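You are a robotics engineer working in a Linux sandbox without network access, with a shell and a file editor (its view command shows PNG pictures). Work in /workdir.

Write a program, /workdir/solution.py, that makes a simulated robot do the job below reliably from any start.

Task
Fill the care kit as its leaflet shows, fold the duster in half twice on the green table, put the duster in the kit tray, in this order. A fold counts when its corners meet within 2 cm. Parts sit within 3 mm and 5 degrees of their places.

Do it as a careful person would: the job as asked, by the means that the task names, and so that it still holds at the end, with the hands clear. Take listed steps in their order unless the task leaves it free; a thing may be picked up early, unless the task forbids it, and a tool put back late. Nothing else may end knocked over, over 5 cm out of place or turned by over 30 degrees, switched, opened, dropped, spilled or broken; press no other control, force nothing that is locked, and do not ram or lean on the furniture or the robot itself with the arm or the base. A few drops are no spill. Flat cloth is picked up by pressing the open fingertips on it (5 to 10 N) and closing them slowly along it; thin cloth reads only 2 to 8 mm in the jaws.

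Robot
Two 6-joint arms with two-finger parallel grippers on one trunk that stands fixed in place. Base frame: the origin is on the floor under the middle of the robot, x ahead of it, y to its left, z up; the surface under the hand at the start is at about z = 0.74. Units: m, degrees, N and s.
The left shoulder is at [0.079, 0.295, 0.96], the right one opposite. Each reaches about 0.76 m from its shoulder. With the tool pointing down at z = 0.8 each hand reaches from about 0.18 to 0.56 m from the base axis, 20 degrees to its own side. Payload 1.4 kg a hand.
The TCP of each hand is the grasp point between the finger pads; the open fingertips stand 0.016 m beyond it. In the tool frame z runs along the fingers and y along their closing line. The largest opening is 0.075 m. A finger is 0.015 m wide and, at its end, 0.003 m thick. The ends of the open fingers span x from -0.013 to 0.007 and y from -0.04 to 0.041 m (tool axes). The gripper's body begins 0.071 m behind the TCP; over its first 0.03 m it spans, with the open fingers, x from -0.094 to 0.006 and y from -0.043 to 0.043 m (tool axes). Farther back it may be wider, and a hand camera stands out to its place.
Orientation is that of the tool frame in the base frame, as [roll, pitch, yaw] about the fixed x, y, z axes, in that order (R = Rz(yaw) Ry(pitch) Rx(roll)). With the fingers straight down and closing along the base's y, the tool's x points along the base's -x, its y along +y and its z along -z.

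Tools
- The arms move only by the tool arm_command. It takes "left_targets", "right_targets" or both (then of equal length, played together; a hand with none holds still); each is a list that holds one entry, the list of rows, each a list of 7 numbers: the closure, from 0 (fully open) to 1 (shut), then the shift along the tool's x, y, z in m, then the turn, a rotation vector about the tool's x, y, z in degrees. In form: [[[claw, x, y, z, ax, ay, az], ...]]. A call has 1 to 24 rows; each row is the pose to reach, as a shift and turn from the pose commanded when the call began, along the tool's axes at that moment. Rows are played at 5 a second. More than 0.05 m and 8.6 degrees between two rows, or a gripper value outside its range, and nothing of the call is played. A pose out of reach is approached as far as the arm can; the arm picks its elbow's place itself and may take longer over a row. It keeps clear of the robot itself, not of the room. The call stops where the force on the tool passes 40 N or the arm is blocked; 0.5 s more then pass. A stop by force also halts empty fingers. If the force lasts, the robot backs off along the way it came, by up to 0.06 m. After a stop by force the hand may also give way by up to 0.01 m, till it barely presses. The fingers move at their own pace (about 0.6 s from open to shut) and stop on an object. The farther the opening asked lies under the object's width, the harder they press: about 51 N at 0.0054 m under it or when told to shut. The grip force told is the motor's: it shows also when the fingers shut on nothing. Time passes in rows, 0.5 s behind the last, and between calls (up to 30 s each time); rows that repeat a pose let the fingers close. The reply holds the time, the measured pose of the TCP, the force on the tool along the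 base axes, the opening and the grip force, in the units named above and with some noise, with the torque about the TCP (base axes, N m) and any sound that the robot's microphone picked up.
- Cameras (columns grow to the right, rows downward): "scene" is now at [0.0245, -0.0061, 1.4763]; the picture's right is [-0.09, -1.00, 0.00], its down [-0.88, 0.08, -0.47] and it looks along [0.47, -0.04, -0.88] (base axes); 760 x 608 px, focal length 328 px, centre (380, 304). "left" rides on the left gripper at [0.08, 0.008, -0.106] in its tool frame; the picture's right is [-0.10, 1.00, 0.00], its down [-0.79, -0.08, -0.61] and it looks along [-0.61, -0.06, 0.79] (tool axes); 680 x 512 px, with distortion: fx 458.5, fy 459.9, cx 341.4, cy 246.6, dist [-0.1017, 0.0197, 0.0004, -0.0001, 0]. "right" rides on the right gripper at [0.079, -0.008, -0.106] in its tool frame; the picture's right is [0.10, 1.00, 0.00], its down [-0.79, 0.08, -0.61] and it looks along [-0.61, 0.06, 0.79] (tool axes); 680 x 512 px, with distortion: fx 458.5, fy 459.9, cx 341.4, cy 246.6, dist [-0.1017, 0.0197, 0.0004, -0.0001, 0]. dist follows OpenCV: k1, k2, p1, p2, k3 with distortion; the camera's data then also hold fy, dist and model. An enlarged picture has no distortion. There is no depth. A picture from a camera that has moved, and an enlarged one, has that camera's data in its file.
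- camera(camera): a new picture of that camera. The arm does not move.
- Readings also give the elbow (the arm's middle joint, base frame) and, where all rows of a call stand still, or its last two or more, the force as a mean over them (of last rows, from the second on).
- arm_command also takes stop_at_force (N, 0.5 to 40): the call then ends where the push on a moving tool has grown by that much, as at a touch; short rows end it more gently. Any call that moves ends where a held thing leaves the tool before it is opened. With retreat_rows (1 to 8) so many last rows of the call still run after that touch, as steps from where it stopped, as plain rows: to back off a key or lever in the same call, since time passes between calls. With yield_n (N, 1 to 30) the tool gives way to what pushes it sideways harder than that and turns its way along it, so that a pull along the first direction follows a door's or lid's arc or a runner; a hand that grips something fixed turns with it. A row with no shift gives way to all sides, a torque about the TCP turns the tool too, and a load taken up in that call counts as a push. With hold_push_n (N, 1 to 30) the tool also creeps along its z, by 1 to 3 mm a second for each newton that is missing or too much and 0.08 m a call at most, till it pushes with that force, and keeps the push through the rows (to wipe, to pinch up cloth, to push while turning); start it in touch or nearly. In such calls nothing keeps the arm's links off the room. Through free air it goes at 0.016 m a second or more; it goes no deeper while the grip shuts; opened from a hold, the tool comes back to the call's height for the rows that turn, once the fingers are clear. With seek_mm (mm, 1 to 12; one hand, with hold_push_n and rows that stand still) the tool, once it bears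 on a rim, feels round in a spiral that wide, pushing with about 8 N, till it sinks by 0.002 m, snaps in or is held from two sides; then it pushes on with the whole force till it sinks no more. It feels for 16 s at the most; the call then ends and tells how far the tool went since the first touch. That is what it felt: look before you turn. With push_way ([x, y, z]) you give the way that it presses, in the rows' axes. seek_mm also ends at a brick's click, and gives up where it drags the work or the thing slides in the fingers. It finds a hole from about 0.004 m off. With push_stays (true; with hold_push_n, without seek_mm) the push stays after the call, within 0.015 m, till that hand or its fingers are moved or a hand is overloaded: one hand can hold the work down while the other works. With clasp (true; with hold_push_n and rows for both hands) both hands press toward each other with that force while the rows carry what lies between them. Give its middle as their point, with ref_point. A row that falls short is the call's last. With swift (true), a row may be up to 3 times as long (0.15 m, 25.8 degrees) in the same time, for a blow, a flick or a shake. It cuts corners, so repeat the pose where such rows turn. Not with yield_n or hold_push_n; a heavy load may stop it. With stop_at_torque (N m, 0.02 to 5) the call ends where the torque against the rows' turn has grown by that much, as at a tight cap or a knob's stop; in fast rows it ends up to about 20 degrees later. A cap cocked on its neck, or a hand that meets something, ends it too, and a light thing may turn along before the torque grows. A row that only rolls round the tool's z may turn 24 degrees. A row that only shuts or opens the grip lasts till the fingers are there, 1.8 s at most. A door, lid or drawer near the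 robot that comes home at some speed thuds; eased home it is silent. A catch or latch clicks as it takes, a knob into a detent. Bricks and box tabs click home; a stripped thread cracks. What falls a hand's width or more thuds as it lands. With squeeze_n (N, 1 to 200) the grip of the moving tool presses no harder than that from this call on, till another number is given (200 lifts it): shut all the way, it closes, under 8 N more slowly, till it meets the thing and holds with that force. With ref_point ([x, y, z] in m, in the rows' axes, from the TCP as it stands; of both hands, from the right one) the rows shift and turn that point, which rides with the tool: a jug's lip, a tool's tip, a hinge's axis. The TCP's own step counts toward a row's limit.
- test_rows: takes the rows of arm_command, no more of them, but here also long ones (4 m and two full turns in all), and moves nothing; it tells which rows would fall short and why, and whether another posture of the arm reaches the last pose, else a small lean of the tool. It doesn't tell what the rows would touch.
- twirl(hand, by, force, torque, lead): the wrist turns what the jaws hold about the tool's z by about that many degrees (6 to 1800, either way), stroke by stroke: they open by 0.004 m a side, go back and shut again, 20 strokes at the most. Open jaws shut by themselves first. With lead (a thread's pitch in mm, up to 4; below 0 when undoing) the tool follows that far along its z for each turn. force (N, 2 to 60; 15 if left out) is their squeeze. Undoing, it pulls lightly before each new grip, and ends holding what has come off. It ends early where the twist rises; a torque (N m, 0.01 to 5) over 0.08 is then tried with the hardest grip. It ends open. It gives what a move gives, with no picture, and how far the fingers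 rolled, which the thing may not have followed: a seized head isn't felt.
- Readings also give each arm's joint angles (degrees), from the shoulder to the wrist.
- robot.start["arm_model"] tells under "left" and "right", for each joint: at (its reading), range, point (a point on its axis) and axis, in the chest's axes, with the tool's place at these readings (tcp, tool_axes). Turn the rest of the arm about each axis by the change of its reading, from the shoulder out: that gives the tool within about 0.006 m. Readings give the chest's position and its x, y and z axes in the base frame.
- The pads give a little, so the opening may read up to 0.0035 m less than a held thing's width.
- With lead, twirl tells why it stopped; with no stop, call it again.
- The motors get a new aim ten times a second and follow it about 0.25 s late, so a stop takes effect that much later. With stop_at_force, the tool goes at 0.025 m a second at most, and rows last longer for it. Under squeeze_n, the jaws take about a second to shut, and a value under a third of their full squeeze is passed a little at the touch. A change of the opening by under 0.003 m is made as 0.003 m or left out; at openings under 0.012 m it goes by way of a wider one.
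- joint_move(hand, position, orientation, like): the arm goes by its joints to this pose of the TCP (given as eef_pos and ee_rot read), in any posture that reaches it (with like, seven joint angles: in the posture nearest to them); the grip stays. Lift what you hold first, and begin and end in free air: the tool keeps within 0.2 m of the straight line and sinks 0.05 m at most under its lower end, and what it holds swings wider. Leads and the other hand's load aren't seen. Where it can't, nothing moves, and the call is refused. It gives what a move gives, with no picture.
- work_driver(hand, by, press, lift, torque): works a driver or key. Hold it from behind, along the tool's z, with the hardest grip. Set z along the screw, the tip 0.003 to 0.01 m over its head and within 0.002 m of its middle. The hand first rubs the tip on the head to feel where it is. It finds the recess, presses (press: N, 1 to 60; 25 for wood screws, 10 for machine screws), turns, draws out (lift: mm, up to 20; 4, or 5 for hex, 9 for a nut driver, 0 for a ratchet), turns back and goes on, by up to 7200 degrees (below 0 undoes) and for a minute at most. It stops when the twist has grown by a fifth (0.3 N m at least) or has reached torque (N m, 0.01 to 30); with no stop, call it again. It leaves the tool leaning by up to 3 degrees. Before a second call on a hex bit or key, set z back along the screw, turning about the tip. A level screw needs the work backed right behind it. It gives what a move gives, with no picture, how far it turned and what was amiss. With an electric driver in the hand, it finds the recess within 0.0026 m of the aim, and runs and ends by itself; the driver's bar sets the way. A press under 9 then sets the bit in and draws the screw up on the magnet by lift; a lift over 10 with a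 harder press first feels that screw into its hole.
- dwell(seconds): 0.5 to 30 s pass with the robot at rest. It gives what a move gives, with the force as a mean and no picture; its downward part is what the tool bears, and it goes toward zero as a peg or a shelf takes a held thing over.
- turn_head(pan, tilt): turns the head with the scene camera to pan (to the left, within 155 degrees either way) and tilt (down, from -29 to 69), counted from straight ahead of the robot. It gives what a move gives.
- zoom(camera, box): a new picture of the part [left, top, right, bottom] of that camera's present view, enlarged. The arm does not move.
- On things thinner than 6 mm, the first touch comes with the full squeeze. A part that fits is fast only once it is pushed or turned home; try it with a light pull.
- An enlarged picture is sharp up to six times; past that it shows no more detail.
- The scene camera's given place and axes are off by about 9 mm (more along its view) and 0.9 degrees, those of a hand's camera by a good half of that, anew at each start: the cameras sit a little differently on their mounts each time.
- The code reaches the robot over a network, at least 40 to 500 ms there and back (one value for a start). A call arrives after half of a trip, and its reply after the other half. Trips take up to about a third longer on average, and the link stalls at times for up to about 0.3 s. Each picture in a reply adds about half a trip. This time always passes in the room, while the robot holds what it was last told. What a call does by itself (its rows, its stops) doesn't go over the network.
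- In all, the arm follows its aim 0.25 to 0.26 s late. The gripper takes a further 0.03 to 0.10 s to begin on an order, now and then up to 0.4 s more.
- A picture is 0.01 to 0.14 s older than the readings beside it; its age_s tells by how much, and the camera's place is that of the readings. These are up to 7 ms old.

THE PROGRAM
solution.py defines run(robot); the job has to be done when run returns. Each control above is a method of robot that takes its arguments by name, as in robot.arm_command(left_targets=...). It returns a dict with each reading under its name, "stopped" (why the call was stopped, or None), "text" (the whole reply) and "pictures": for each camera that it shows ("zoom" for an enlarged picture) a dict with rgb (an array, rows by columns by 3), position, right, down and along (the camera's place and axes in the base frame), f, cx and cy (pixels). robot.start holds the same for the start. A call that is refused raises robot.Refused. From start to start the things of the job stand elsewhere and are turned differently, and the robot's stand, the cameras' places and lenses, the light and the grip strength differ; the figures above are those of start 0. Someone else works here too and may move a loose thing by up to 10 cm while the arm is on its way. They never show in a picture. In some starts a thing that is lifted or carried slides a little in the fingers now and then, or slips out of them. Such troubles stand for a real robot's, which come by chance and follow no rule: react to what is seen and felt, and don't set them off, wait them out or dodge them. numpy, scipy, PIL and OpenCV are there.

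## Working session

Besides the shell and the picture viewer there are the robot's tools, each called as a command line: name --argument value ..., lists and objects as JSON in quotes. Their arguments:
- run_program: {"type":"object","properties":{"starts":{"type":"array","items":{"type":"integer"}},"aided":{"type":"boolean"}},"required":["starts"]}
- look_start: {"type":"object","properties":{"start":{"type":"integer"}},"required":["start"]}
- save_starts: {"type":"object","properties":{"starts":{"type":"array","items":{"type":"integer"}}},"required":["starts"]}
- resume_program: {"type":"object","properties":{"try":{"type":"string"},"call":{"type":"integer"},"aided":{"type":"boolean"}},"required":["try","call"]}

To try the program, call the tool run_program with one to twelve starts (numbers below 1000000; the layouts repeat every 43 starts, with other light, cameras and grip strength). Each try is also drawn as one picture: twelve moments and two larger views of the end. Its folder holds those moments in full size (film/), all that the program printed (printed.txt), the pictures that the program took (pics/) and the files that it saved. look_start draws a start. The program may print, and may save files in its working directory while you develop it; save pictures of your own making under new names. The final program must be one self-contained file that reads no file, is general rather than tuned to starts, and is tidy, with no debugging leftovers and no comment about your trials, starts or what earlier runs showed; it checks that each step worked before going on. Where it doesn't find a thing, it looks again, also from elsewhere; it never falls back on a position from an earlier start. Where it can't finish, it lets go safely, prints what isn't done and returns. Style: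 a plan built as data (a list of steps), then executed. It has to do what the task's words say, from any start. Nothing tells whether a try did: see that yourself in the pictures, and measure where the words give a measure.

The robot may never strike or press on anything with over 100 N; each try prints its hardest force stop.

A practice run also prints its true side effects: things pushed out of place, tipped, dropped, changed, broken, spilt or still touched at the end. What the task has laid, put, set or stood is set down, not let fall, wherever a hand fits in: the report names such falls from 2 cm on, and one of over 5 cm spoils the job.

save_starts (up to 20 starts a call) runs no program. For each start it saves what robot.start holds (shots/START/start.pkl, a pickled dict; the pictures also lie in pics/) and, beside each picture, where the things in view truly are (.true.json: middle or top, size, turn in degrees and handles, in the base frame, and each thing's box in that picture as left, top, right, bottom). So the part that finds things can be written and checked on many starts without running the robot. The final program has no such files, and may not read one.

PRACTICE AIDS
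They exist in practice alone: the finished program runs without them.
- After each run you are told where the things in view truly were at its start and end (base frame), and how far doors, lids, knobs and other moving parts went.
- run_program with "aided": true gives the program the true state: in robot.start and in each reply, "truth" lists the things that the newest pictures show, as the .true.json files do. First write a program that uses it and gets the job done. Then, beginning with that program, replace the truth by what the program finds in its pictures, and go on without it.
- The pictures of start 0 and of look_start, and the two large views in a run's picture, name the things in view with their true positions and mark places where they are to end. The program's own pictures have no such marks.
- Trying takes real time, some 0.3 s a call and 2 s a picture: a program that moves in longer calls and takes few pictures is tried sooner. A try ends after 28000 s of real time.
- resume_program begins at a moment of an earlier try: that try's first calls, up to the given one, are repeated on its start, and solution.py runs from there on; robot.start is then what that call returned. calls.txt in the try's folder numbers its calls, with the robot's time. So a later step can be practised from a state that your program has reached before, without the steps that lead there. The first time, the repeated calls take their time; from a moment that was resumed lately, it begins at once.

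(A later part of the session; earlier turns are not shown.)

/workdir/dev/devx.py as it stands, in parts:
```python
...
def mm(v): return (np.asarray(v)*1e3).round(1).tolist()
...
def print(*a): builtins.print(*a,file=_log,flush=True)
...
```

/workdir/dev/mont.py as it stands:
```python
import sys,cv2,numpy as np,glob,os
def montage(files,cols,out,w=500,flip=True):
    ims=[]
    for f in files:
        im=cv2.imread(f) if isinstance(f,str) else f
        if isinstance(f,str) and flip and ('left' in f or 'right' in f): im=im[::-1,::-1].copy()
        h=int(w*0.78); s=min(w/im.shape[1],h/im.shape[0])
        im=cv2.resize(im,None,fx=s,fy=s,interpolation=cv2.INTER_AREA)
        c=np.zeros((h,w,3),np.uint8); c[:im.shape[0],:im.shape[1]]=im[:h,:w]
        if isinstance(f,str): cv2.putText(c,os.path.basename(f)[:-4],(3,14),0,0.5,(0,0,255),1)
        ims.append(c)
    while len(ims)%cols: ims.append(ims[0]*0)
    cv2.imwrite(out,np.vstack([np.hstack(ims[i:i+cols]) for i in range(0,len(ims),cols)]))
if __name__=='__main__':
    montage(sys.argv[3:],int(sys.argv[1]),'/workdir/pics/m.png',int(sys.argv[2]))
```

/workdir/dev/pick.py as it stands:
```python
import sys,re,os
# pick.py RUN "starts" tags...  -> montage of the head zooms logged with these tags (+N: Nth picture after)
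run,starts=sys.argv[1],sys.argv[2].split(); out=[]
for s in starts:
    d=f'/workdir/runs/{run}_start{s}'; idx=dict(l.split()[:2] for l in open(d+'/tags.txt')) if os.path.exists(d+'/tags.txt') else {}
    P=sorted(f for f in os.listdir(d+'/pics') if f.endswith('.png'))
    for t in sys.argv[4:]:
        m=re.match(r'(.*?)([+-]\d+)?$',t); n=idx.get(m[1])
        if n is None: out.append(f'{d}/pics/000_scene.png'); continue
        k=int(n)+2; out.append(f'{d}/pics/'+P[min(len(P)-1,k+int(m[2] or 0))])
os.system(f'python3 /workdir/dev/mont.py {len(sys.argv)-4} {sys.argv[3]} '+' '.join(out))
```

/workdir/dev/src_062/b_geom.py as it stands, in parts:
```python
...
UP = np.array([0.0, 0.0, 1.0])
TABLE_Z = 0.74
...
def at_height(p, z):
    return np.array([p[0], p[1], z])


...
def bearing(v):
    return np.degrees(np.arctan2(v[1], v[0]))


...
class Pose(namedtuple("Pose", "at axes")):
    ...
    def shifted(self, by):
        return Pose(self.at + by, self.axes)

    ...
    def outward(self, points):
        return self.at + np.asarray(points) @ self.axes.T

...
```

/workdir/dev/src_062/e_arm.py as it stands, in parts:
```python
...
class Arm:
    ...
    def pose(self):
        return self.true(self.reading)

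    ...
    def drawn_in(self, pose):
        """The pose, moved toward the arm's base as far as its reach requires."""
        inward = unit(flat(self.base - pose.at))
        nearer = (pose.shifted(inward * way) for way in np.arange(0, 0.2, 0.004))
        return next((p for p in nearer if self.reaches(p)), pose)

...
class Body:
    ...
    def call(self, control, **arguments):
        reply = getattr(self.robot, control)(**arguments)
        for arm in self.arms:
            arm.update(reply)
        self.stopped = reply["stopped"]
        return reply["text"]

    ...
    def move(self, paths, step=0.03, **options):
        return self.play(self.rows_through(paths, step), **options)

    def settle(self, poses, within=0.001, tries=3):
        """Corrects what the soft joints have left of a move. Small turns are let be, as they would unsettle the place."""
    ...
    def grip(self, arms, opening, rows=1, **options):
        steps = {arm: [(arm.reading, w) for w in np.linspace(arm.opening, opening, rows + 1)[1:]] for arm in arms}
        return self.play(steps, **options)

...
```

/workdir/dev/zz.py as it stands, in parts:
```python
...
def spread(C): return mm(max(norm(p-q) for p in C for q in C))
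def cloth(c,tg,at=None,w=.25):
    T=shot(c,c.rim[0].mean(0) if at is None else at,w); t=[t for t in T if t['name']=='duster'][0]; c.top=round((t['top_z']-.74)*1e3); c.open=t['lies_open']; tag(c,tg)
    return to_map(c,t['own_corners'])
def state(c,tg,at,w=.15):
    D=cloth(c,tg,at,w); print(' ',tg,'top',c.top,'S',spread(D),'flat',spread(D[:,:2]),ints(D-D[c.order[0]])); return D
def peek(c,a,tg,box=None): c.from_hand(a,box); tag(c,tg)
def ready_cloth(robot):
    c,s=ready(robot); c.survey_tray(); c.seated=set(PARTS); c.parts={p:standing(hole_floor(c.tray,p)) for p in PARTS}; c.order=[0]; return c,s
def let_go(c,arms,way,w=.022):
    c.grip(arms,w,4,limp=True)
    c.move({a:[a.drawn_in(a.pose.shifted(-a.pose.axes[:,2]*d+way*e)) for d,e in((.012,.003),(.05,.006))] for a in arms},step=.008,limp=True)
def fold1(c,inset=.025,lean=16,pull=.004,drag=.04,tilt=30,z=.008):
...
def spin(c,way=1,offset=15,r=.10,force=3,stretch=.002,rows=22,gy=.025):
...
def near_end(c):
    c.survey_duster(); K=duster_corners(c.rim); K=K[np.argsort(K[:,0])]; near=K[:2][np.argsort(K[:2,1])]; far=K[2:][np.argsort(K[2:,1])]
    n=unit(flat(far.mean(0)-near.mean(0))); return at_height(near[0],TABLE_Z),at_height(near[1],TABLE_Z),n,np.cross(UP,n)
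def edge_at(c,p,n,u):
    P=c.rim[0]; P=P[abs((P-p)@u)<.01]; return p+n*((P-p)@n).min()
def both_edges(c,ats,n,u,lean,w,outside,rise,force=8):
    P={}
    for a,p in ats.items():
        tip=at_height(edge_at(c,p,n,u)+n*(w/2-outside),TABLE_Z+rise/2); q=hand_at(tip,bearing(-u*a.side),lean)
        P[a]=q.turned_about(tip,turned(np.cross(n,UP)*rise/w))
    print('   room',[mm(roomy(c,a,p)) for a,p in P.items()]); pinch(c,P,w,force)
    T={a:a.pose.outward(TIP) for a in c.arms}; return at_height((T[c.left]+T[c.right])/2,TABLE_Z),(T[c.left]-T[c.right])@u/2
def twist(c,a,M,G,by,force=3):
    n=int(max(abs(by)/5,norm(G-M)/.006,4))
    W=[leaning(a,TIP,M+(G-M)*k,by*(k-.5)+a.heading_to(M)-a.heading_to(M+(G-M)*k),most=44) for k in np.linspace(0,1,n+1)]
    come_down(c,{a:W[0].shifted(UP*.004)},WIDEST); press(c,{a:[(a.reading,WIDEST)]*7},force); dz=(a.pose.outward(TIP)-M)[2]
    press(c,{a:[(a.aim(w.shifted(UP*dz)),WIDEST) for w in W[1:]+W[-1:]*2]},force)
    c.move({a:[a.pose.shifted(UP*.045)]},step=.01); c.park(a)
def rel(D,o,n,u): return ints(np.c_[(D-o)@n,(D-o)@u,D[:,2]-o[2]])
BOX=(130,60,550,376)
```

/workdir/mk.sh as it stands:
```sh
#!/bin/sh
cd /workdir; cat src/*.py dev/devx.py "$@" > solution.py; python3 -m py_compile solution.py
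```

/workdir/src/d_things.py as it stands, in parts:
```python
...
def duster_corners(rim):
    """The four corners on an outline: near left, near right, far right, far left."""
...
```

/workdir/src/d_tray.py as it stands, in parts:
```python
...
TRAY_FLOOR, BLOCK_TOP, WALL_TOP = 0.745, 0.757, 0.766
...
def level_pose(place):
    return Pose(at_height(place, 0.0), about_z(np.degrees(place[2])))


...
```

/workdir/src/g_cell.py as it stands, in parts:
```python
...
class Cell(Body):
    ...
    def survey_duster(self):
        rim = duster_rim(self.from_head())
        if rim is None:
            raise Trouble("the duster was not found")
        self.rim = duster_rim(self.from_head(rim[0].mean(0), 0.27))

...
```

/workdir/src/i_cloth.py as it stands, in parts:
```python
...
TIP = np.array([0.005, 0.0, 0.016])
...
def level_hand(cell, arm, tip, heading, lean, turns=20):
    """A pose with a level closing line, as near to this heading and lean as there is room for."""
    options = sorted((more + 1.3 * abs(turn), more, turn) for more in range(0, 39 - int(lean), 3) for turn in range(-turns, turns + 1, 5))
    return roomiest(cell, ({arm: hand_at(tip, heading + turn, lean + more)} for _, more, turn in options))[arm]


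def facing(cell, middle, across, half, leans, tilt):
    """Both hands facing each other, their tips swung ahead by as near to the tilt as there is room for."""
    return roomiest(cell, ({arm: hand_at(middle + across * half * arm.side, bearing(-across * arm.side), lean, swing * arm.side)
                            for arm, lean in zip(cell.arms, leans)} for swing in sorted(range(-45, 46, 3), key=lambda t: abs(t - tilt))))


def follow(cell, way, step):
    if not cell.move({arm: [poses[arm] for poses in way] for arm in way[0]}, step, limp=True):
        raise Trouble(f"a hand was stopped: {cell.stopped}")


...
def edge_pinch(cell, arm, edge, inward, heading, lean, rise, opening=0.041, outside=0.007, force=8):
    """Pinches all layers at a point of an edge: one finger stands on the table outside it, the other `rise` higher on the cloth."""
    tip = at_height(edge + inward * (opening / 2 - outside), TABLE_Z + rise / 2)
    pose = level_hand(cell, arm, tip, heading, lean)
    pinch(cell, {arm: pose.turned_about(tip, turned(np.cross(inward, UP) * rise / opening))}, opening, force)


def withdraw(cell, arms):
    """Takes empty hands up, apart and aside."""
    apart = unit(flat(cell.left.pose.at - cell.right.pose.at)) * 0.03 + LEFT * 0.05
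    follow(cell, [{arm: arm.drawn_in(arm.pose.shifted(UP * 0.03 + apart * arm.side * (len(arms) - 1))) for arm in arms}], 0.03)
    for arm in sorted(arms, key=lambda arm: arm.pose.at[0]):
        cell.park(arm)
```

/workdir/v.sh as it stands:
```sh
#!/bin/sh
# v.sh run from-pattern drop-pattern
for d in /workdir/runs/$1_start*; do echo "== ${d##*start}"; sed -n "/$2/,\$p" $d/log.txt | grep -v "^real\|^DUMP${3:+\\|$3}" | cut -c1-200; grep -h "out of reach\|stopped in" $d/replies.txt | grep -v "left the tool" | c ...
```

View /workdir/pics/m.png

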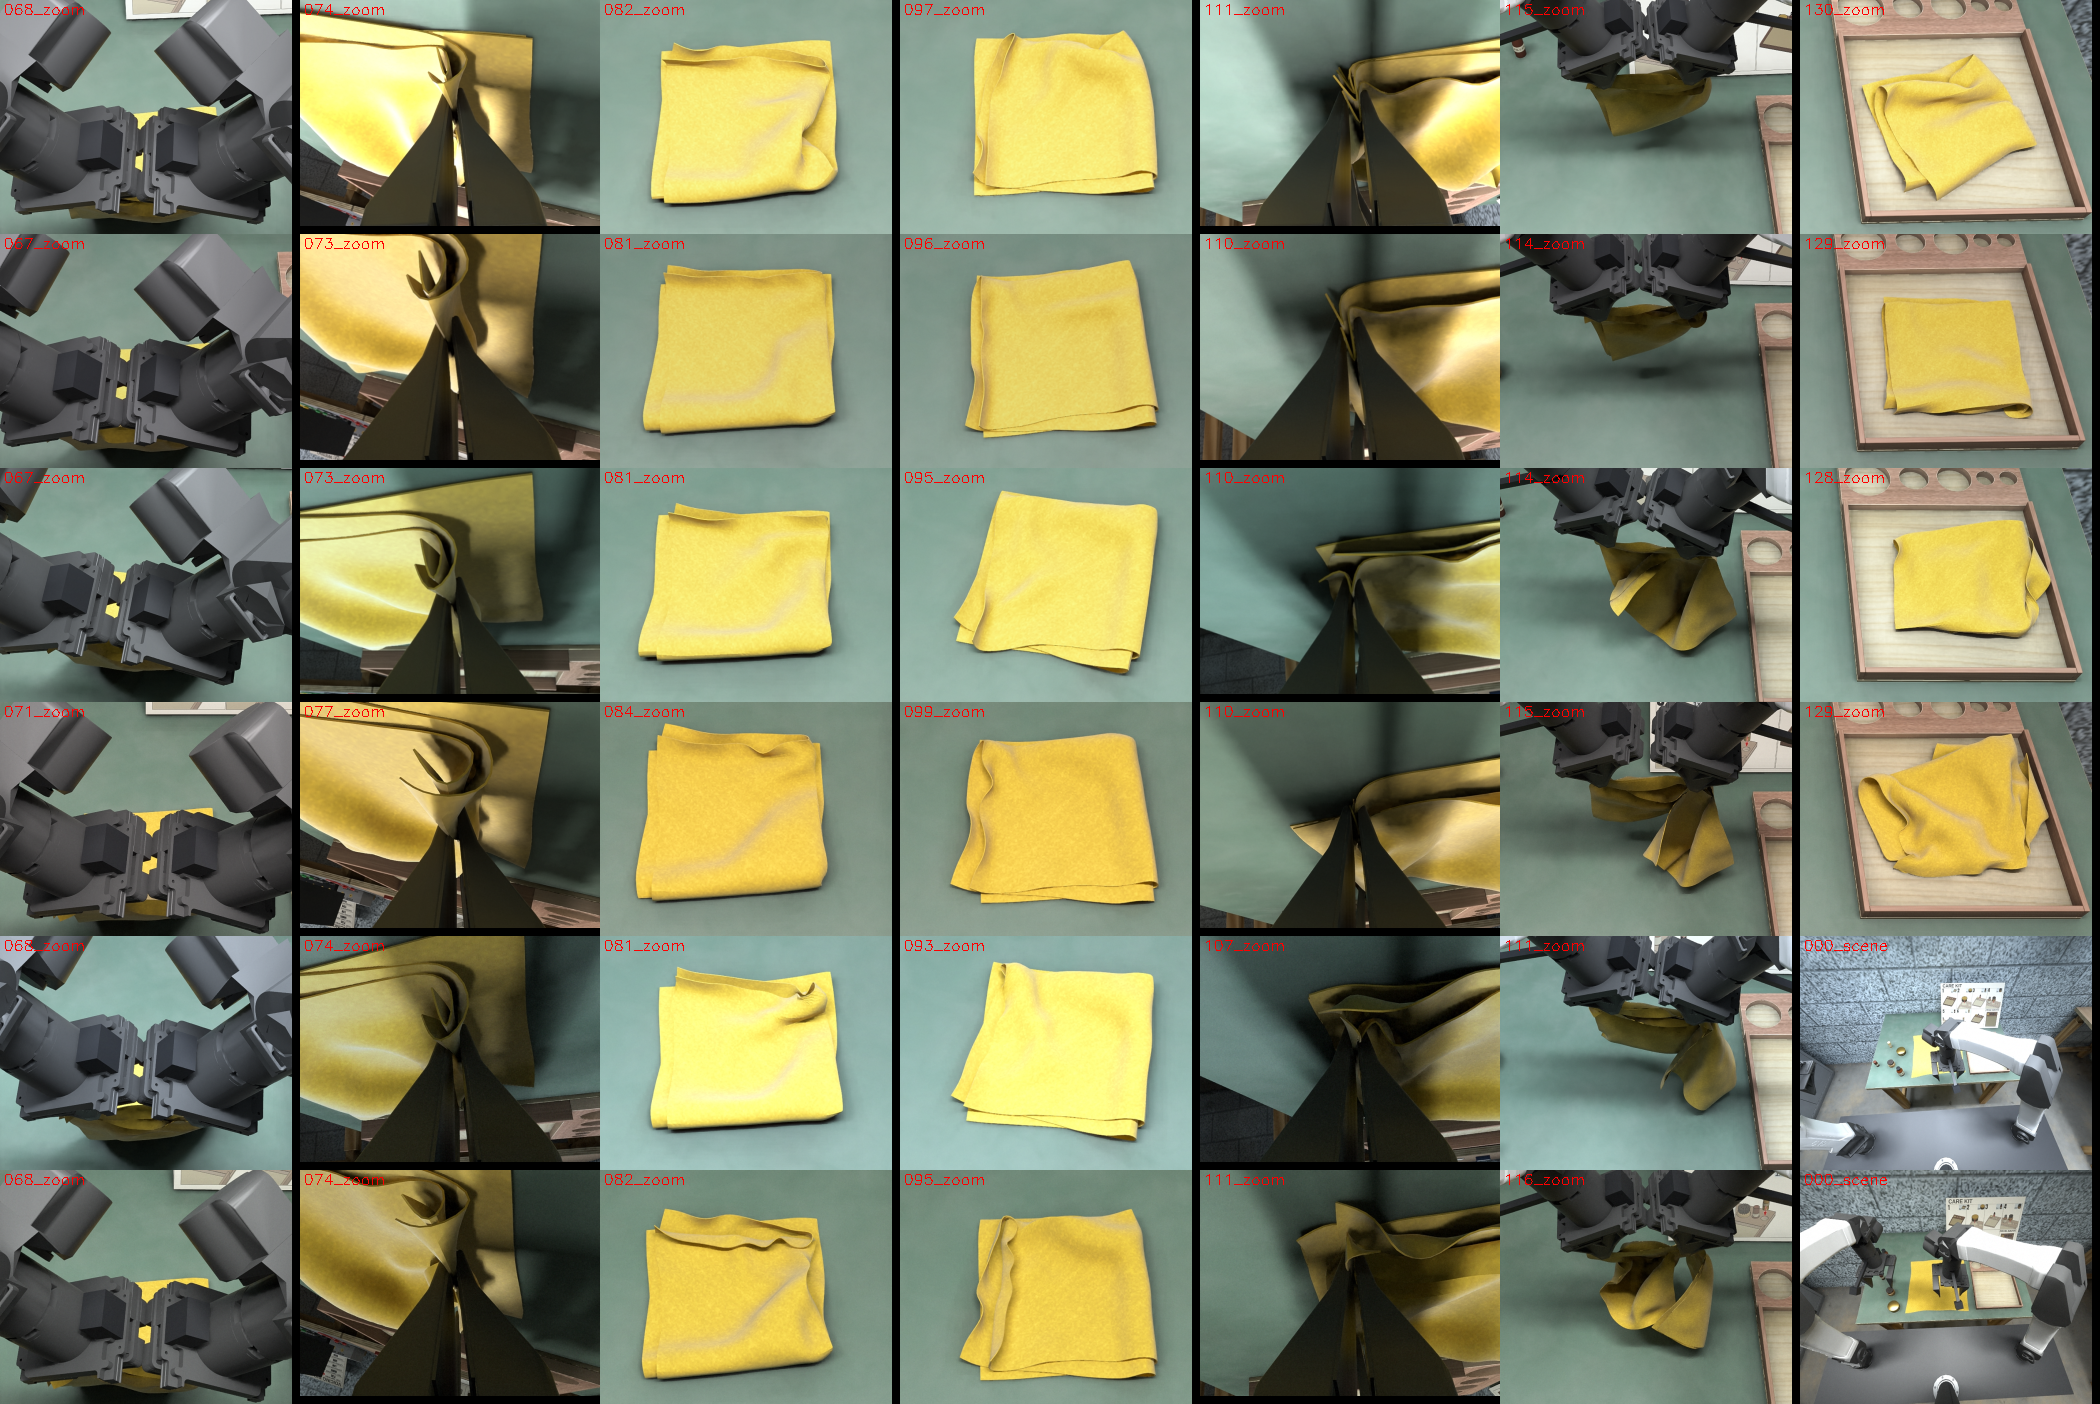

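```bash
cd /workdir
cat > dev/zc.py <<'E'
NEAR,FAR=[0,3],[1,2]
def fold2(c,ia=.014,ic=.018,lean=28,w=.042,outside=.005,tilt=-25,zl=.012,short=.02,wr=.044,ahead=.018,zr=.008,back=.065,zb=.010,tb=-25,grip=.016,hold=0,hands='lr'):
    R,Lf=c.right,c.left; K,O,n,u=near_end(c); L=(lean,lean)
    M,half=both_edges(c,{Lf:O-u*ia,R:K+u*ic},n,u,lean,w,outside,.0005); off=(O-M)@u
    F=max(c.x0+.215,.48); B=at_height(M+n*(F-.175-M[0])/n[0],TABLE_Z+.17)
    follow(c,[facing(c,M+UP*.025,u,half,L,5),facing(c,(M+B)/2+UP*.01,u,half,L,10),facing(c,B,u,half,L,12)],.015)
    D=cloth(c,'dragged',B+[.18,0,-.17],.18); print('  half',mm(half),'off',mm(off),'held',rel(D[NEAR],Lf.pose.outward(TIP),n,u),'far',rel(D[FAR],at_height(B,TABLE_Z)+u*off,n,u))
    E=at_height(B,TABLE_Z)+n*(.175-.03-short); mid=E
    P=lambda x,z,t:facing(c,E+n*x+UP*z,u,half,L,t)
    def show(tg): D=cloth(c,tg,mid,.13); peek(c,Lf,tg+'h',BOX); print('  ',tg,'vs tip',rel(D,at_height(Lf.pose.outward(TIP),TABLE_Z),n,u),'z',round((Lf.pose.outward(TIP)[2]-.74)*1e3),mm([a.width for a in c.arms])); return D
    follow(c,[P(-.1,.135,5),P(-.07,.075,tilt*.7),P(-.04,.03,tilt),P(-.015,zl+.004,tilt),P(0,zl,tilt)],.012)
    c.grip(c.arms,wr*.6,4,limp=True); c.left.opening=c.right.opening=wr; Q=P(ahead,zr,0); follow(c,[P(ahead*.6,zl+.002,tilt*.5),P(ahead,zl+.002,0)],.005); show('opened'); c.settle(Q,.001,2)
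    c.grip(c.arms,0.,8,limp=True); c.grip(c.arms,0.,1,limp=True); show('regrip')
    follow(c,[P(ahead-.01,.03,0),P(ahead-back*.7,.035,tb*.4),P(ahead-back,.022,tb),P(ahead-back,zb,tb)],.008)
    if hold: c.call('dwell',seconds=hold)
    show('bent'); follow(c,[P(ahead-back,.04,tb*.5),P(-.09,.11,0)],.012); D=show('raised')
    far=at_height(D[FAR].mean(0),TABLE_Z); o=(D[NEAR].mean(0)-(Lf.pose.outward(TIP)+R.pose.outward(TIP))/2)@u; E=far-u*o-n*grip
    Q=P(0,.009,tilt); follow(c,[P(-.07,.08,tilt*.7),P(-.035,.035,tilt),P(-.01,.014,tilt),Q],.01); c.settle(Q,.0015,2); show('relaid')
    c.grip(c.arms,.03,6,limp=True); c.move({a:[a.drawn_in(a.pose.shifted(UP*.035+n*.006))] for a in c.arms},step=.008,limp=True)
    withdraw(c,c.arms); D=cloth(c,'fold2',mid,.13); print('  FOLD2 S',spread(D),rel(D,far,n,u),'top',c.top); return D,n
def stow(c,n,by=90,w=.04,outside=.006,rise=.003,force=6,H=.07,along=0.):
    R=c.right; T=level_pose(c.tray); ctr=T.outward([-.041,0,TRAY_FLOOR]); k,v=T.axes[:,0],T.axes[:,1]
    c.survey_duster(); M=at_height(duster_corners(c.rim).mean(0),TABLE_Z); G=at_height(ctr+v*max(.27,(M-ctr)@v-.02),TABLE_Z)
    twist(c,c.left if by else R,M,G,by-bearing(n)); D=state(c,'twisted',G,.13)
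    c.survey_duster(); K=duster_corners(c.rim); M=at_height(K.mean(0),TABLE_Z); e=edge_at(c,M+k*along,v,k)
    edge_pinch(c,R,e,v,0,10,rise,w,outside,force); p=at_height(R.pose.outward(TIP),TABLE_Z); peek(c,R,'nip',BOX); state(c,'nipped',G,.13)
    P=lambda y,z:{R:level_hand(c,R,at_height(ctr+k*along+v*y,TABLE_Z+z),0,10,0)}; y0=(p-ctr)@v
    follow(c,[P(y0,.02),P(y0-.01,H*.7),P(min(y0-.03,.14),H)],.008); state(c,'lifted',ctr+v*.17,.17)
    follow(c,[P(.05,H),P(.0,H*.85)],.008); state(c,'across',ctr+v*.07,.17)
    follow(c,[P(-.05,.04),P(-.08,.016),P(-.085,.012)],.008); state(c,'laid',ctr,.17)
    let_go(c,[R],v*0,.03); withdraw(c,[R]); D=state(c,'tray',ctr,.17); print('  at',rel(D[:1],ctr,k,v))
def experiment(robot):
    c,s=ready_cloth(robot); fold1(c); spin(c)
    A,B={0:({},{}),10:(dict(tb=0,zb=.014),dict(by=0,w=.05)),14:(dict(tb=-35,hold=5),dict(H=.05)),28:(dict(zr=.006,back=.08),dict(by=0,w=.044,H=.055,force=8)),29:(dict(zr=.01,hold=5),dict(w=.032,H=.09)),8:(dict(ahead=.022,wr=.05),dict(w=.048,H=.06))}[s]
    D,n=fold2(c,**A); stow(c,n,**B)
E
./mk.sh dev/ka.py dev/zz.py dev/zc.py
```

```text
(no output)
```

run_program --starts '[0,10,14,28,29,8]' --aided true

```text
start 0: the program ran to its end; ended at 218 s after 116 calls; force stops 0; side effects: none; picture: runs/066_start0/film.png
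truly, at the start (base frame, m): polish tin middle [0.356, 0.335, 0.755], turned 120.0 degrees; oil bottle middle [0.445, 0.283, 0.779], turned 68.0 degrees; buffing brush middle [0.637, 0.288, 0.759], turned 42.0 degrees; filler stick middle [0.701, 0.227, 0.765], turned -64.0 degrees; filler stick middle [0.264, 0.264, 0.765], turned -78.0 degrees; duster middle [0.423, 0.032, 0.74], its own corners [[0.253, 0.196, 0.741], [0.262, -0.128, 0.741], [0.585, -0.125, 0.741], [0.576, 0.198, 0.741]], 100% lying open; green table top [0.535, -0.02, 0.74], turned -90.0 degrees; kit tray top [0.389, -0.286, 0.745], turned -90.0 degrees; kit tray middle [0.43, -0.286, 0.753], turned -90.0 degrees
truly, at the end (base frame, m): polish tin middle [0.356, 0.335, 0.755], turned 120.0 degrees; oil bottle middle [0.445, 0.283, 0.779], turned 68.0 degrees; buffing brush middle [0.637, 0.288, 0.759], turned 42.0 degrees; filler stick middle [0.701, 0.227, 0.765], turned -64.0 degrees; filler stick middle [0.264, 0.264, 0.765], turned -78.0 degrees; duster middle [0.389, -0.292, 0.749], its own corners [[0.361, -0.186, 0.754], [0.403, -0.182, 0.747], [0.406, -0.189, 0.747], [0.408, -0.192, 0.749]], 27% lying open; green table top [0.535, -0.02, 0.74], turned -90.0 degrees; kit tray top [0.389, -0.286, 0.745], turned -90.0 degrees

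start 10: the program ran to its end; ended at 231 s after 117 calls; force stops 0; side effects: none; picture: runs/066_start10/film.png
truly, at the start (base frame, m): polish tin middle [0.428, 0.342, 0.755], turned -80.0 degrees; oil bottle middle [0.648, 0.422, 0.779], turned -50.0 degrees; buffing brush middle [0.514, 0.308, 0.759], turned -131.0 degrees; filler stick middle [0.561, 0.388, 0.765], turned 73.0 degrees; filler stick middle [0.338, 0.396, 0.765], turned 82.0 degrees; duster middle [0.489, 0.084, 0.74], its own corners [[0.312, 0.242, 0.741], [0.333, -0.081, 0.741], [0.655, -0.067, 0.741], [0.635, 0.256, 0.741]], 100% lying open; green table top [0.585, 0.03, 0.74], turned -90.0 degrees; kit tray top [0.439, -0.236, 0.745], turned -90.0 degrees; kit tray middle [0.48, -0.236, 0.753], turned -90.0 degrees
truly, at the end (base frame, m): polish tin middle [0.428, 0.342, 0.755], turned -80.0 degrees; oil bottle middle [0.648, 0.422, 0.779], turned -50.0 degrees; buffing brush middle [0.514, 0.308, 0.759], turned -131.0 degrees; filler stick middle [0.561, 0.388, 0.765], turned 73.0 degrees; filler stick middle [0.338, 0.396, 0.765], turned 82.0 degrees; duster middle [0.438, -0.268, 0.751], its own corners [[0.514, -0.199, 0.756], [0.507, -0.184, 0.746], [0.516, -0.191, 0.746], [0.512, -0.194, 0.751]], 26% lying open; green table top [0.585, 0.03, 0.74], turned -90.0 degrees; kit tray top [0.439, -0.236, 0.745], turned -90.0 degrees

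start 14: the program ran to its end; ended at 231 s after 115 calls; force stops 0; side effects: none; picture: runs/066_start14/film.png
truly, at the start (base frame, m): polish tin middle [0.423, 0.418, 0.755], turned 28.0 degrees; oil bottle middle [0.679, 0.383, 0.779], turned -144.0 degrees; buffing brush middle [0.544, 0.39, 0.759], turned 39.0 degrees; filler stick middle [0.738, 0.304, 0.765], turned 170.0 degrees; filler stick middle [0.523, 0.318, 0.765], turned 159.0 degrees; duster middle [0.537, 0.109, 0.74], its own corners [[0.358, 0.264, 0.741], [0.383, -0.058, 0.741], [0.705, -0.04, 0.741], [0.68, 0.282, 0.741]], 100% lying open; green table top [0.635, 0.03, 0.74], turned -90.0 degrees; kit tray top [0.489, -0.236, 0.745], turned -90.0 degrees; kit tray middle [0.53, -0.236, 0.753], turned -90.0 degrees
truly, at the end (base frame, m): polish tin middle [0.423, 0.418, 0.755], turned 28.0 degrees; oil bottle middle [0.679, 0.383, 0.779], turned -144.0 degrees; buffing brush middle [0.544, 0.39, 0.759], turned 39.0 degrees; filler stick middle [0.738, 0.304, 0.765], turned 170.0 degrees; filler stick middle [0.523, 0.318, 0.765], turned 159.0 degrees; duster middle [0.484, -0.256, 0.749], its own corners [[0.39, -0.203, 0.758], [0.437, -0.161, 0.746], [0.449, -0.16, 0.747], [0.405, -0.172, 0.746]], 30% lying open; green table top [0.635, 0.03, 0.74], turned -90.0 degrees; kit tray top [0.489, -0.236, 0.745], turned -90.0 degrees

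start 28: the program ran to its end; ended at 220 s after 116 calls; force stops 0; side effects: none; picture: runs/066_start28/film.png
truly, at the start (base frame, m): polish tin middle [0.632, 0.287, 0.755], turned 166.0 degrees; oil bottle middle [0.336, 0.251, 0.779], turned -75.0 degrees; buffing brush middle [0.282, 0.401, 0.759], turned -177.0 degrees; filler stick middle [0.551, 0.331, 0.765], turned 133.0 degrees; filler stick middle [0.334, 0.373, 0.765], turned -18.0 degrees; duster middle [0.435, 0.049, 0.74], its own corners [[0.238, 0.181, 0.741], [0.303, -0.136, 0.741], [0.621, -0.077, 0.741], [0.556, 0.239, 0.741]], 100% lying open; green table top [0.535, -0.02, 0.74], turned -90.0 degrees; kit tray top [0.389, -0.286, 0.745], turned -90.0 degrees; kit tray middle [0.43, -0.286, 0.753], turned -90.0 degrees
truly, at the end (base frame, m): polish tin middle [0.632, 0.287, 0.755], turned 166.0 degrees; oil bottle middle [0.336, 0.251, 0.779], turned -75.0 degrees; buffing brush middle [0.282, 0.401, 0.759], turned -177.0 degrees; filler stick middle [0.551, 0.331, 0.765], turned 133.0 degrees; filler stick middle [0.334, 0.373, 0.765], turned -18.0 degrees; duster middle [0.382, -0.302, 0.748], its own corners [[0.457, -0.231, 0.752], [0.453, -0.227, 0.746], [0.462, -0.228, 0.746], [0.458, -0.215, 0.752]], 28% lying open; green table top [0.535, -0.02, 0.74], turned -90.0 degrees; kit tray top [0.389, -0.286, 0.745], turned -90.0 degrees

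start 29: the program ran to its end; ended at 224 s after 113 calls; force stops 0; side effects: none; picture: runs/066_start29/film.png
truly, at the start (base frame, m): polish tin middle [0.556, 0.252, 0.755], turned -106.0 degrees; oil bottle middle [0.402, 0.236, 0.779], turned -160.0 degrees; buffing brush middle [0.468, 0.302, 0.759], turned -52.0 degrees; filler stick middle [0.468, 0.389, 0.765], turned -61.0 degrees; filler stick middle [0.609, 0.331, 0.765], turned 7.0 degrees; duster middle [0.549, 0.019, 0.74], its own corners [[0.373, 0.178, 0.741], [0.391, -0.145, 0.741], [0.714, -0.133, 0.741], [0.696, 0.189, 0.741]], 100% lying open; green table top [0.635, -0.02, 0.74], turned -90.0 degrees; kit tray top [0.489, -0.286, 0.745], turned -90.0 degrees; kit tray middle [0.53, -0.286, 0.753], turned -90.0 degrees
truly, at the end (base frame, m): polish tin middle [0.556, 0.252, 0.755], turned -106.0 degrees; oil bottle middle [0.403, 0.236, 0.779], turned -159.0 degrees; buffing brush middle [0.468, 0.302, 0.759], turned -52.0 degrees; filler stick middle [0.468, 0.389, 0.765], turned -61.0 degrees; filler stick middle [0.609, 0.331, 0.765], turned 7.0 degrees; duster middle [0.488, -0.302, 0.749], its own corners [[0.412, -0.225, 0.757], [0.426, -0.212, 0.746], [0.425, -0.213, 0.747], [0.426, -0.222, 0.751]], 26% lying open; green table top [0.635, -0.02, 0.74], turned -90.0 degrees; kit tray top [0.489, -0.286, 0.745], turned -90.0 degrees

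start 8: the program ran to its end; ended at 230 s after 116 calls; force stops 0; side effects: none; picture: runs/066_start8/film.png
truly, at the start (base frame, m): polish tin middle [0.301, 0.248, 0.755], turned 179.0 degrees; oil bottle middle [0.621, 0.328, 0.779], turned 78.0 degrees; buffing brush middle [0.386, 0.275, 0.759], turned 40.0 degrees; filler stick middle [0.478, 0.333, 0.765], turned -32.0 degrees; filler stick middle [0.456, 0.285, 0.765], turned -167.0 degrees; duster middle [0.434, 0.024, 0.74], its own corners [[0.269, 0.193, 0.741], [0.268, -0.131, 0.741], [0.591, -0.137, 0.741], [0.592, 0.186, 0.741]], 100% lying open; green table top [0.535, -0.02, 0.74], turned -90.0 degrees; kit tray top [0.389, -0.286, 0.745], turned -90.0 degrees; kit tray middle [0.43, -0.286, 0.753], turned -90.0 degrees
truly, at the end (base frame, m): polish tin middle [0.301, 0.248, 0.755], turned 179.0 degrees; oil bottle middle [0.621, 0.328, 0.779], turned 78.0 degrees; buffing brush middle [0.386, 0.275, 0.759], turned 40.0 degrees; filler stick middle [0.478, 0.333, 0.765], turned -32.0 degrees; filler stick middle [0.456, 0.285, 0.765], turned -167.0 degrees; duster middle [0.377, -0.297, 0.749], its own corners [[0.332, -0.206, 0.753], [0.395, -0.185, 0.746], [0.4, -0.191, 0.747], [0.407, -0.203, 0.751]], 27% lying open; green table top [0.535, -0.02, 0.74], turned -90.0 degrees; kit tray top [0.389, -0.286, 0.745], turned -90.0 degrees
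```

```bash
cd /workdir && ./v.sh 066 "spun" "room"; python3 dev/pick.py 066 "0 10 14 28 29 8" 290 openedh regriph benth fold2 lifted across tray
```

```text
== 0
spun GAPS [3,-6] [3,0] angle -3 at [458,91]
   pinch [('[11,-7,0]', 3.2, 38), ('[9,8,-2]', 4.7, 8)]
  half 56.3 off 76.4 held [[0,14,0],[0,9,3]] far [[183,-7,1],[186,-6,2]]
   opened vs tip [[15,18,17],[55,11,1],[58,12,2],[16,12,16]] z 12 [43.5, 44.5]
   regrip vs tip [[1,18,20],[51,11,1],[54,11,2],[2,12,18]] z 8 [2.0, 1.8]
   bent vs tip [[7,17,20],[116,11,1],[119,10,2],[7,11,18]] z 9 [2.0, 1.8]
   raised vs tip [[2,19,122],[160,9,1],[163,10,2],[3,14,120]] z 109 [2.0, 1.8]
   relaid vs tip [[4,17,22],[14,17,1],[17,17,2],[4,11,19]] z 10 [2.0, 1.8]
  FOLD2 S 9.4 [[1,5,7],[3,0,1],[6,1,2],[4,-4,5]] top 28
  twisted top 28 S 61.8 flat 61.5 [[0,0,0],[58,11,-8],[60,13,-7],[61,9,-6]]
   pinch [('[1,5,-3]', 2.5, 51)]
  nipped top 23 S 56.3 flat 56.0 [[0,0,0],[52,7,-8],[54,6,-8],[56,3,-5]]
  lifted top 90 S 55.8 flat 55.7 [[0,0,0],[51,-3,-5],[53,-5,-5],[55,-8,-2]]
  across top 84 S 50.1 flat 49.8 [[0,0,0],[45,5,-14],[48,-3,-7],[49,-8,-5]]
  laid top 35 S 47.6 flat 47.4 [[0,0,0],[42,5,-7],[46,-2,-7],[47,-5,-5]]
  tray top 30 S 47.6 flat 47.4 [[0,0,0],[42,5,-7],[45,-2,-7],[47,-5,-5]]
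  at [[-28,99,9]]
== 10
spun GAPS [3,-3] [5,2] angle -3 at [481,127]
   pinch [('[11,-6,-1]', 7.4, 30), ('[11,9,-1]', 3.7, 38)]
  half 55.9 off 74.9 held [[5,18,-3],[-5,12,15]] far [[166,11,1],[169,13,2]]
   opened vs tip [[-2,19,21],[23,30,1],[28,32,2],[13,16,17]] z 11 [43.7, 43.7]
   regrip vs tip [[0,19,21],[23,29,1],[27,32,2],[1,16,20]] z 8 [1.9, 1.9]
   bent vs tip [[1,19,30],[88,27,1],[92,27,1],[1,17,29]] z 16 [1.9, 1.9]
   raised vs tip [[1,20,121],[130,26,1],[134,27,2],[1,17,120]] z 108 [1.9, 1.9]
   relaid vs tip [[4,18,21],[16,18,1],[20,18,2],[5,15,19]] z 8 [1.9, 1.9]
  FOLD2 S 14.9 [[-2,2,15],[1,0,1],[5,0,2],[0,0,9]] top 27
  twisted top 27 S 16.2 flat 8.1 [[0,0,0],[4,-1,-14],[8,-1,-14],[3,-2,-6]]
   pinch [('[0,5,-2]', 3.0, 7)]
  nipped top 36 S 16.9 flat 9.4 [[0,0,0],[1,9,-14],[5,8,-14],[0,6,-4]]
  lifted top 106 S 12.8 flat 8.0 [[0,0,0],[0,8,-10],[3,7,-10],[-1,6,-5]]
  across top 103 S 18.2 flat 15.2 [[0,0,0],[-6,14,-10],[0,8,-10],[-3,6,-5]]
  laid top 53 S 22.1 flat 19.7 [[0,0,0],[-8,18,-10],[1,11,-10],[-3,8,-4]]
  tray top 41 S 19.3 flat 16.6 [[0,0,0],[-7,15,-10],[2,8,-10],[-2,5,-5]]
  at [[75,36,11]]
== 14
spun GAPS [8,-7] [15,-10] angle -6 at [519,123]
   pinch [('[7,-4,-2]', 10.0, 46), ('[11,9,-2]', 3.2, 35)]
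  half 57.3 off 74.3 held [[-59,-58,-40],[-6,4,17]] far [[172,-11,1],[185,-20,2]]
   opened vs tip [[-41,-7,11],[29,5,1],[42,-2,2],[8,10,15]] z 12 [43.7, 43.7]
   regrip vs tip [[-22,-3,21],[29,5,1],[41,-3,2],[2,8,20]] z 8 [1.5, 1.9]
   bent vs tip [[11,-5,10],[94,6,1],[106,-2,2],[7,5,23]] z 11 [1.5, 1.9]
   raised vs tip [[-30,-61,30],[141,6,1],[153,-3,2],[2,8,119]] z 107 [1.5, 1.9]
   relaid vs tip [[-68,-14,9],[23,-31,1],[34,-41,1],[2,6,23]] z 11 [1.5, 1.9]
  FOLD2 S 108.5 [[-87,6,5],[8,-6,1],[19,-16,2],[0,31,4]] top 29
  twisted top 24 S 67.7 flat 66.2 [[0,0,0],[47,22,-14],[59,30,-14],[8,21,-14]]
   pinch [('[0,3,-4]', 10.0, 48)]
  nipped top 35 S 66.5 flat 65.0 [[0,0,0],[45,25,-14],[56,33,-14],[6,21,-14]]
  lifted top 73 S 73.0 flat 71.8 [[0,0,0],[44,36,-13],[56,45,-13],[9,30,-12]]
  across top 72 S 68.6 flat 62.6 [[0,0,0],[46,22,26],[59,21,28],[15,19,17]]
  laid top 46 S 74.4 flat 73.6 [[0,0,0],[47,43,-12],[59,44,-11],[15,32,-12]]
  tray top 29 S 73.8 flat 73.0 [[0,0,0],[47,42,-12],[59,43,-11],[15,31,-12]]
  at [[-98,32,13]]
== 28
spun GAPS [7,-4] [5,2] angle -4 at [466,72]
   pinch [('[9,-8,0]', 2.2, 17), ('[10,8,-1]', 2.9, 60)]
  half 55.9 off 77.3 held [[-49,-83,-80],[1,3,0]] far [[183,-11,1],[183,-6,1]]
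   opened vs tip [[-36,1,52],[45,9,1],[47,14,1],[-6,9,17]] z 12 [44.0, 44.2]
   regrip vs tip [[-7,26,6],[42,9,1],[44,13,1],[1,7,21]] z 5 [1.4, 1.9]
   bent vs tip [[-5,25,11],[121,3,1],[123,8,1],[8,6,24]] z 10 [1.4, 1.9]
   raised vs tip [[-54,-25,46],[152,3,1],[154,8,1],[2,8,125]] z 108 [1.4, 1.9]
   relaid vs tip [[-17,26,20],[18,-12,1],[26,-7,2],[5,6,21]] z 8 [1.4, 1.9]
  FOLD2 S 56.7 [[-32,35,15],[2,-2,1],[11,1,2],[-1,28,7]] top 22
  twisted top 23 S 54.0 flat 53.3 [[0,0,0],[33,-39,-10],[41,-34,-9],[30,-8,-4]]
   pinch [('[1,-2,-2]', 3.4, 10)]
  nipped top 25 S 26.9 flat 26.0 [[0,0,0],[15,-13,-9],[24,-9,-8],[14,13,-2]]
  lifted top 65 S 25.0 flat 24.0 [[0,0,0],[8,-11,-6],[17,-8,-6],[8,13,1]]
  across top 63 S 15.6 flat 9.2 [[0,0,0],[-4,2,-2],[5,1,-3],[2,9,10]]
  laid top 28 S 16.0 flat 16.0 [[0,0,0],[-4,4,-6],[5,2,-6],[1,16,0]]
  tray top 24 S 16.0 flat 16.0 [[0,0,0],[-4,4,-6],[5,3,-6],[1,16,0]]
  at [[68,54,7]]
== 29
spun GAPS [3,-5] [7,-1] angle -4 at [531,87]
   pinch [('[3,-3,-2]', 2.6, 52), ('[4,5,-2]', 8.1, 45)]
  half 59.4 off 76.6 held [[1,14,1],[0,7,4]] far [[183,-1,1],[186,1,2]]
   opened vs tip [[-3,17,20],[42,15,1],[45,19,2],[15,7,20]] z 12 [44.5, 44.5]
   regrip vs tip [[1,15,21],[41,14,1],[43,17,2],[1,6,17]] z 9 [1.6, 1.8]
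   bent vs tip [[4,14,24],[106,15,1],[109,17,2],[3,4,21]] z 12 [1.6, 1.8]
   raised vs tip [[1,16,118],[150,15,1],[152,17,2],[2,7,114]] z 106 [1.6, 1.8]
   relaid vs tip [[0,14,22],[15,10,1],[18,12,2],[1,4,18]] z 10 [1.6, 1.8]
  FOLD2 S 13.9 [[-4,7,12],[0,-1,1],[2,1,2],[-1,-3,9]] top 27
  twisted top 26 S 18.4 flat 15.5 [[0,0,0],[13,7,-11],[11,10,-10],[15,4,-3]]
   pinch [('[-4,2,-2]', 2.6, 56)]
  nipped top 27 S 23.5 flat 20.8 [[0,0,0],[14,14,-12],[12,17,-11],[14,5,-5]]
  lifted top 106 S 21.6 flat 18.6 [[0,0,0],[15,11,-11],[13,13,-10],[15,2,-3]]
  across top 100 S 16.6 flat 16.6 [[0,0,0],[15,7,-1],[13,7,0],[14,1,-3]]
  laid top 37 S 22.0 flat 18.4 [[0,0,0],[14,12,-12],[12,11,-11],[14,2,-7]]
  tray top 33 S 22.0 flat 19.1 [[0,0,0],[14,13,-11],[13,12,-10],[14,3,-6]]
  at [[-76,60,12]]
== 8
spun GAPS [4,-4] [5,1] angle -5 at [458,72]
   pinch [('[8,-7,1]', 3.0, 58), ('[9,7,-1]', 2.7, 58)]
  half 56.6 off 77.3 held [[1,13,-1],[0,8,2]] far [[183,-7,1],[186,-4,2]]
   opened vs tip [[16,17,18],[56,11,1],[59,13,2],[16,12,17]] z 13 [49.5, 49.8]
   regrip vs tip [[1,19,20],[53,12,1],[56,13,2],[2,13,18]] z 7 [1.8, 1.8]
   bent vs tip [[7,16,26],[118,7,1],[121,6,2],[6,10,23]] z 12 [1.8, 1.8]
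   raised vs tip [[1,19,123],[167,7,1],[170,6,2],[1,13,120]] z 108 [1.8, 1.8]
   relaid vs tip [[2,17,21],[14,17,1],[17,16,2],[2,10,18]] z 8 [1.8, 1.8]
  FOLD2 S 7.9 [[0,3,8],[-2,1,1],[1,1,2],[0,-4,7]] top 24
  twisted top 23 S 97.3 flat 97.3 [[0,0,0],[93,11,-7],[96,12,-6],[97,7,-2]]
   pinch [('[1,4,-2]', 2.1, 29)]
  nipped top 32 S 80.0 flat 80.0 [[0,0,0],[74,11,-3],[77,10,-3],[80,2,2]]
  lifted top 86 S 80.3 flat 80.1 [[0,0,0],[75,5,0],[77,4,0],[80,-4,5]]
  across top 84 S 77.3 flat 77.2 [[0,0,0],[65,19,-21],[70,14,-5],[77,-5,5]]
  laid top 44 S 75.2 flat 75.2 [[0,0,0],[63,23,-6],[68,17,-6],[75,5,-2]]
  tray top 35 S 75.1 flat 75.1 [[0,0,0],[63,21,-7],[68,15,-6],[75,3,-2]]
  at [[-57,79,8]]
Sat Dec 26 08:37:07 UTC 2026
```

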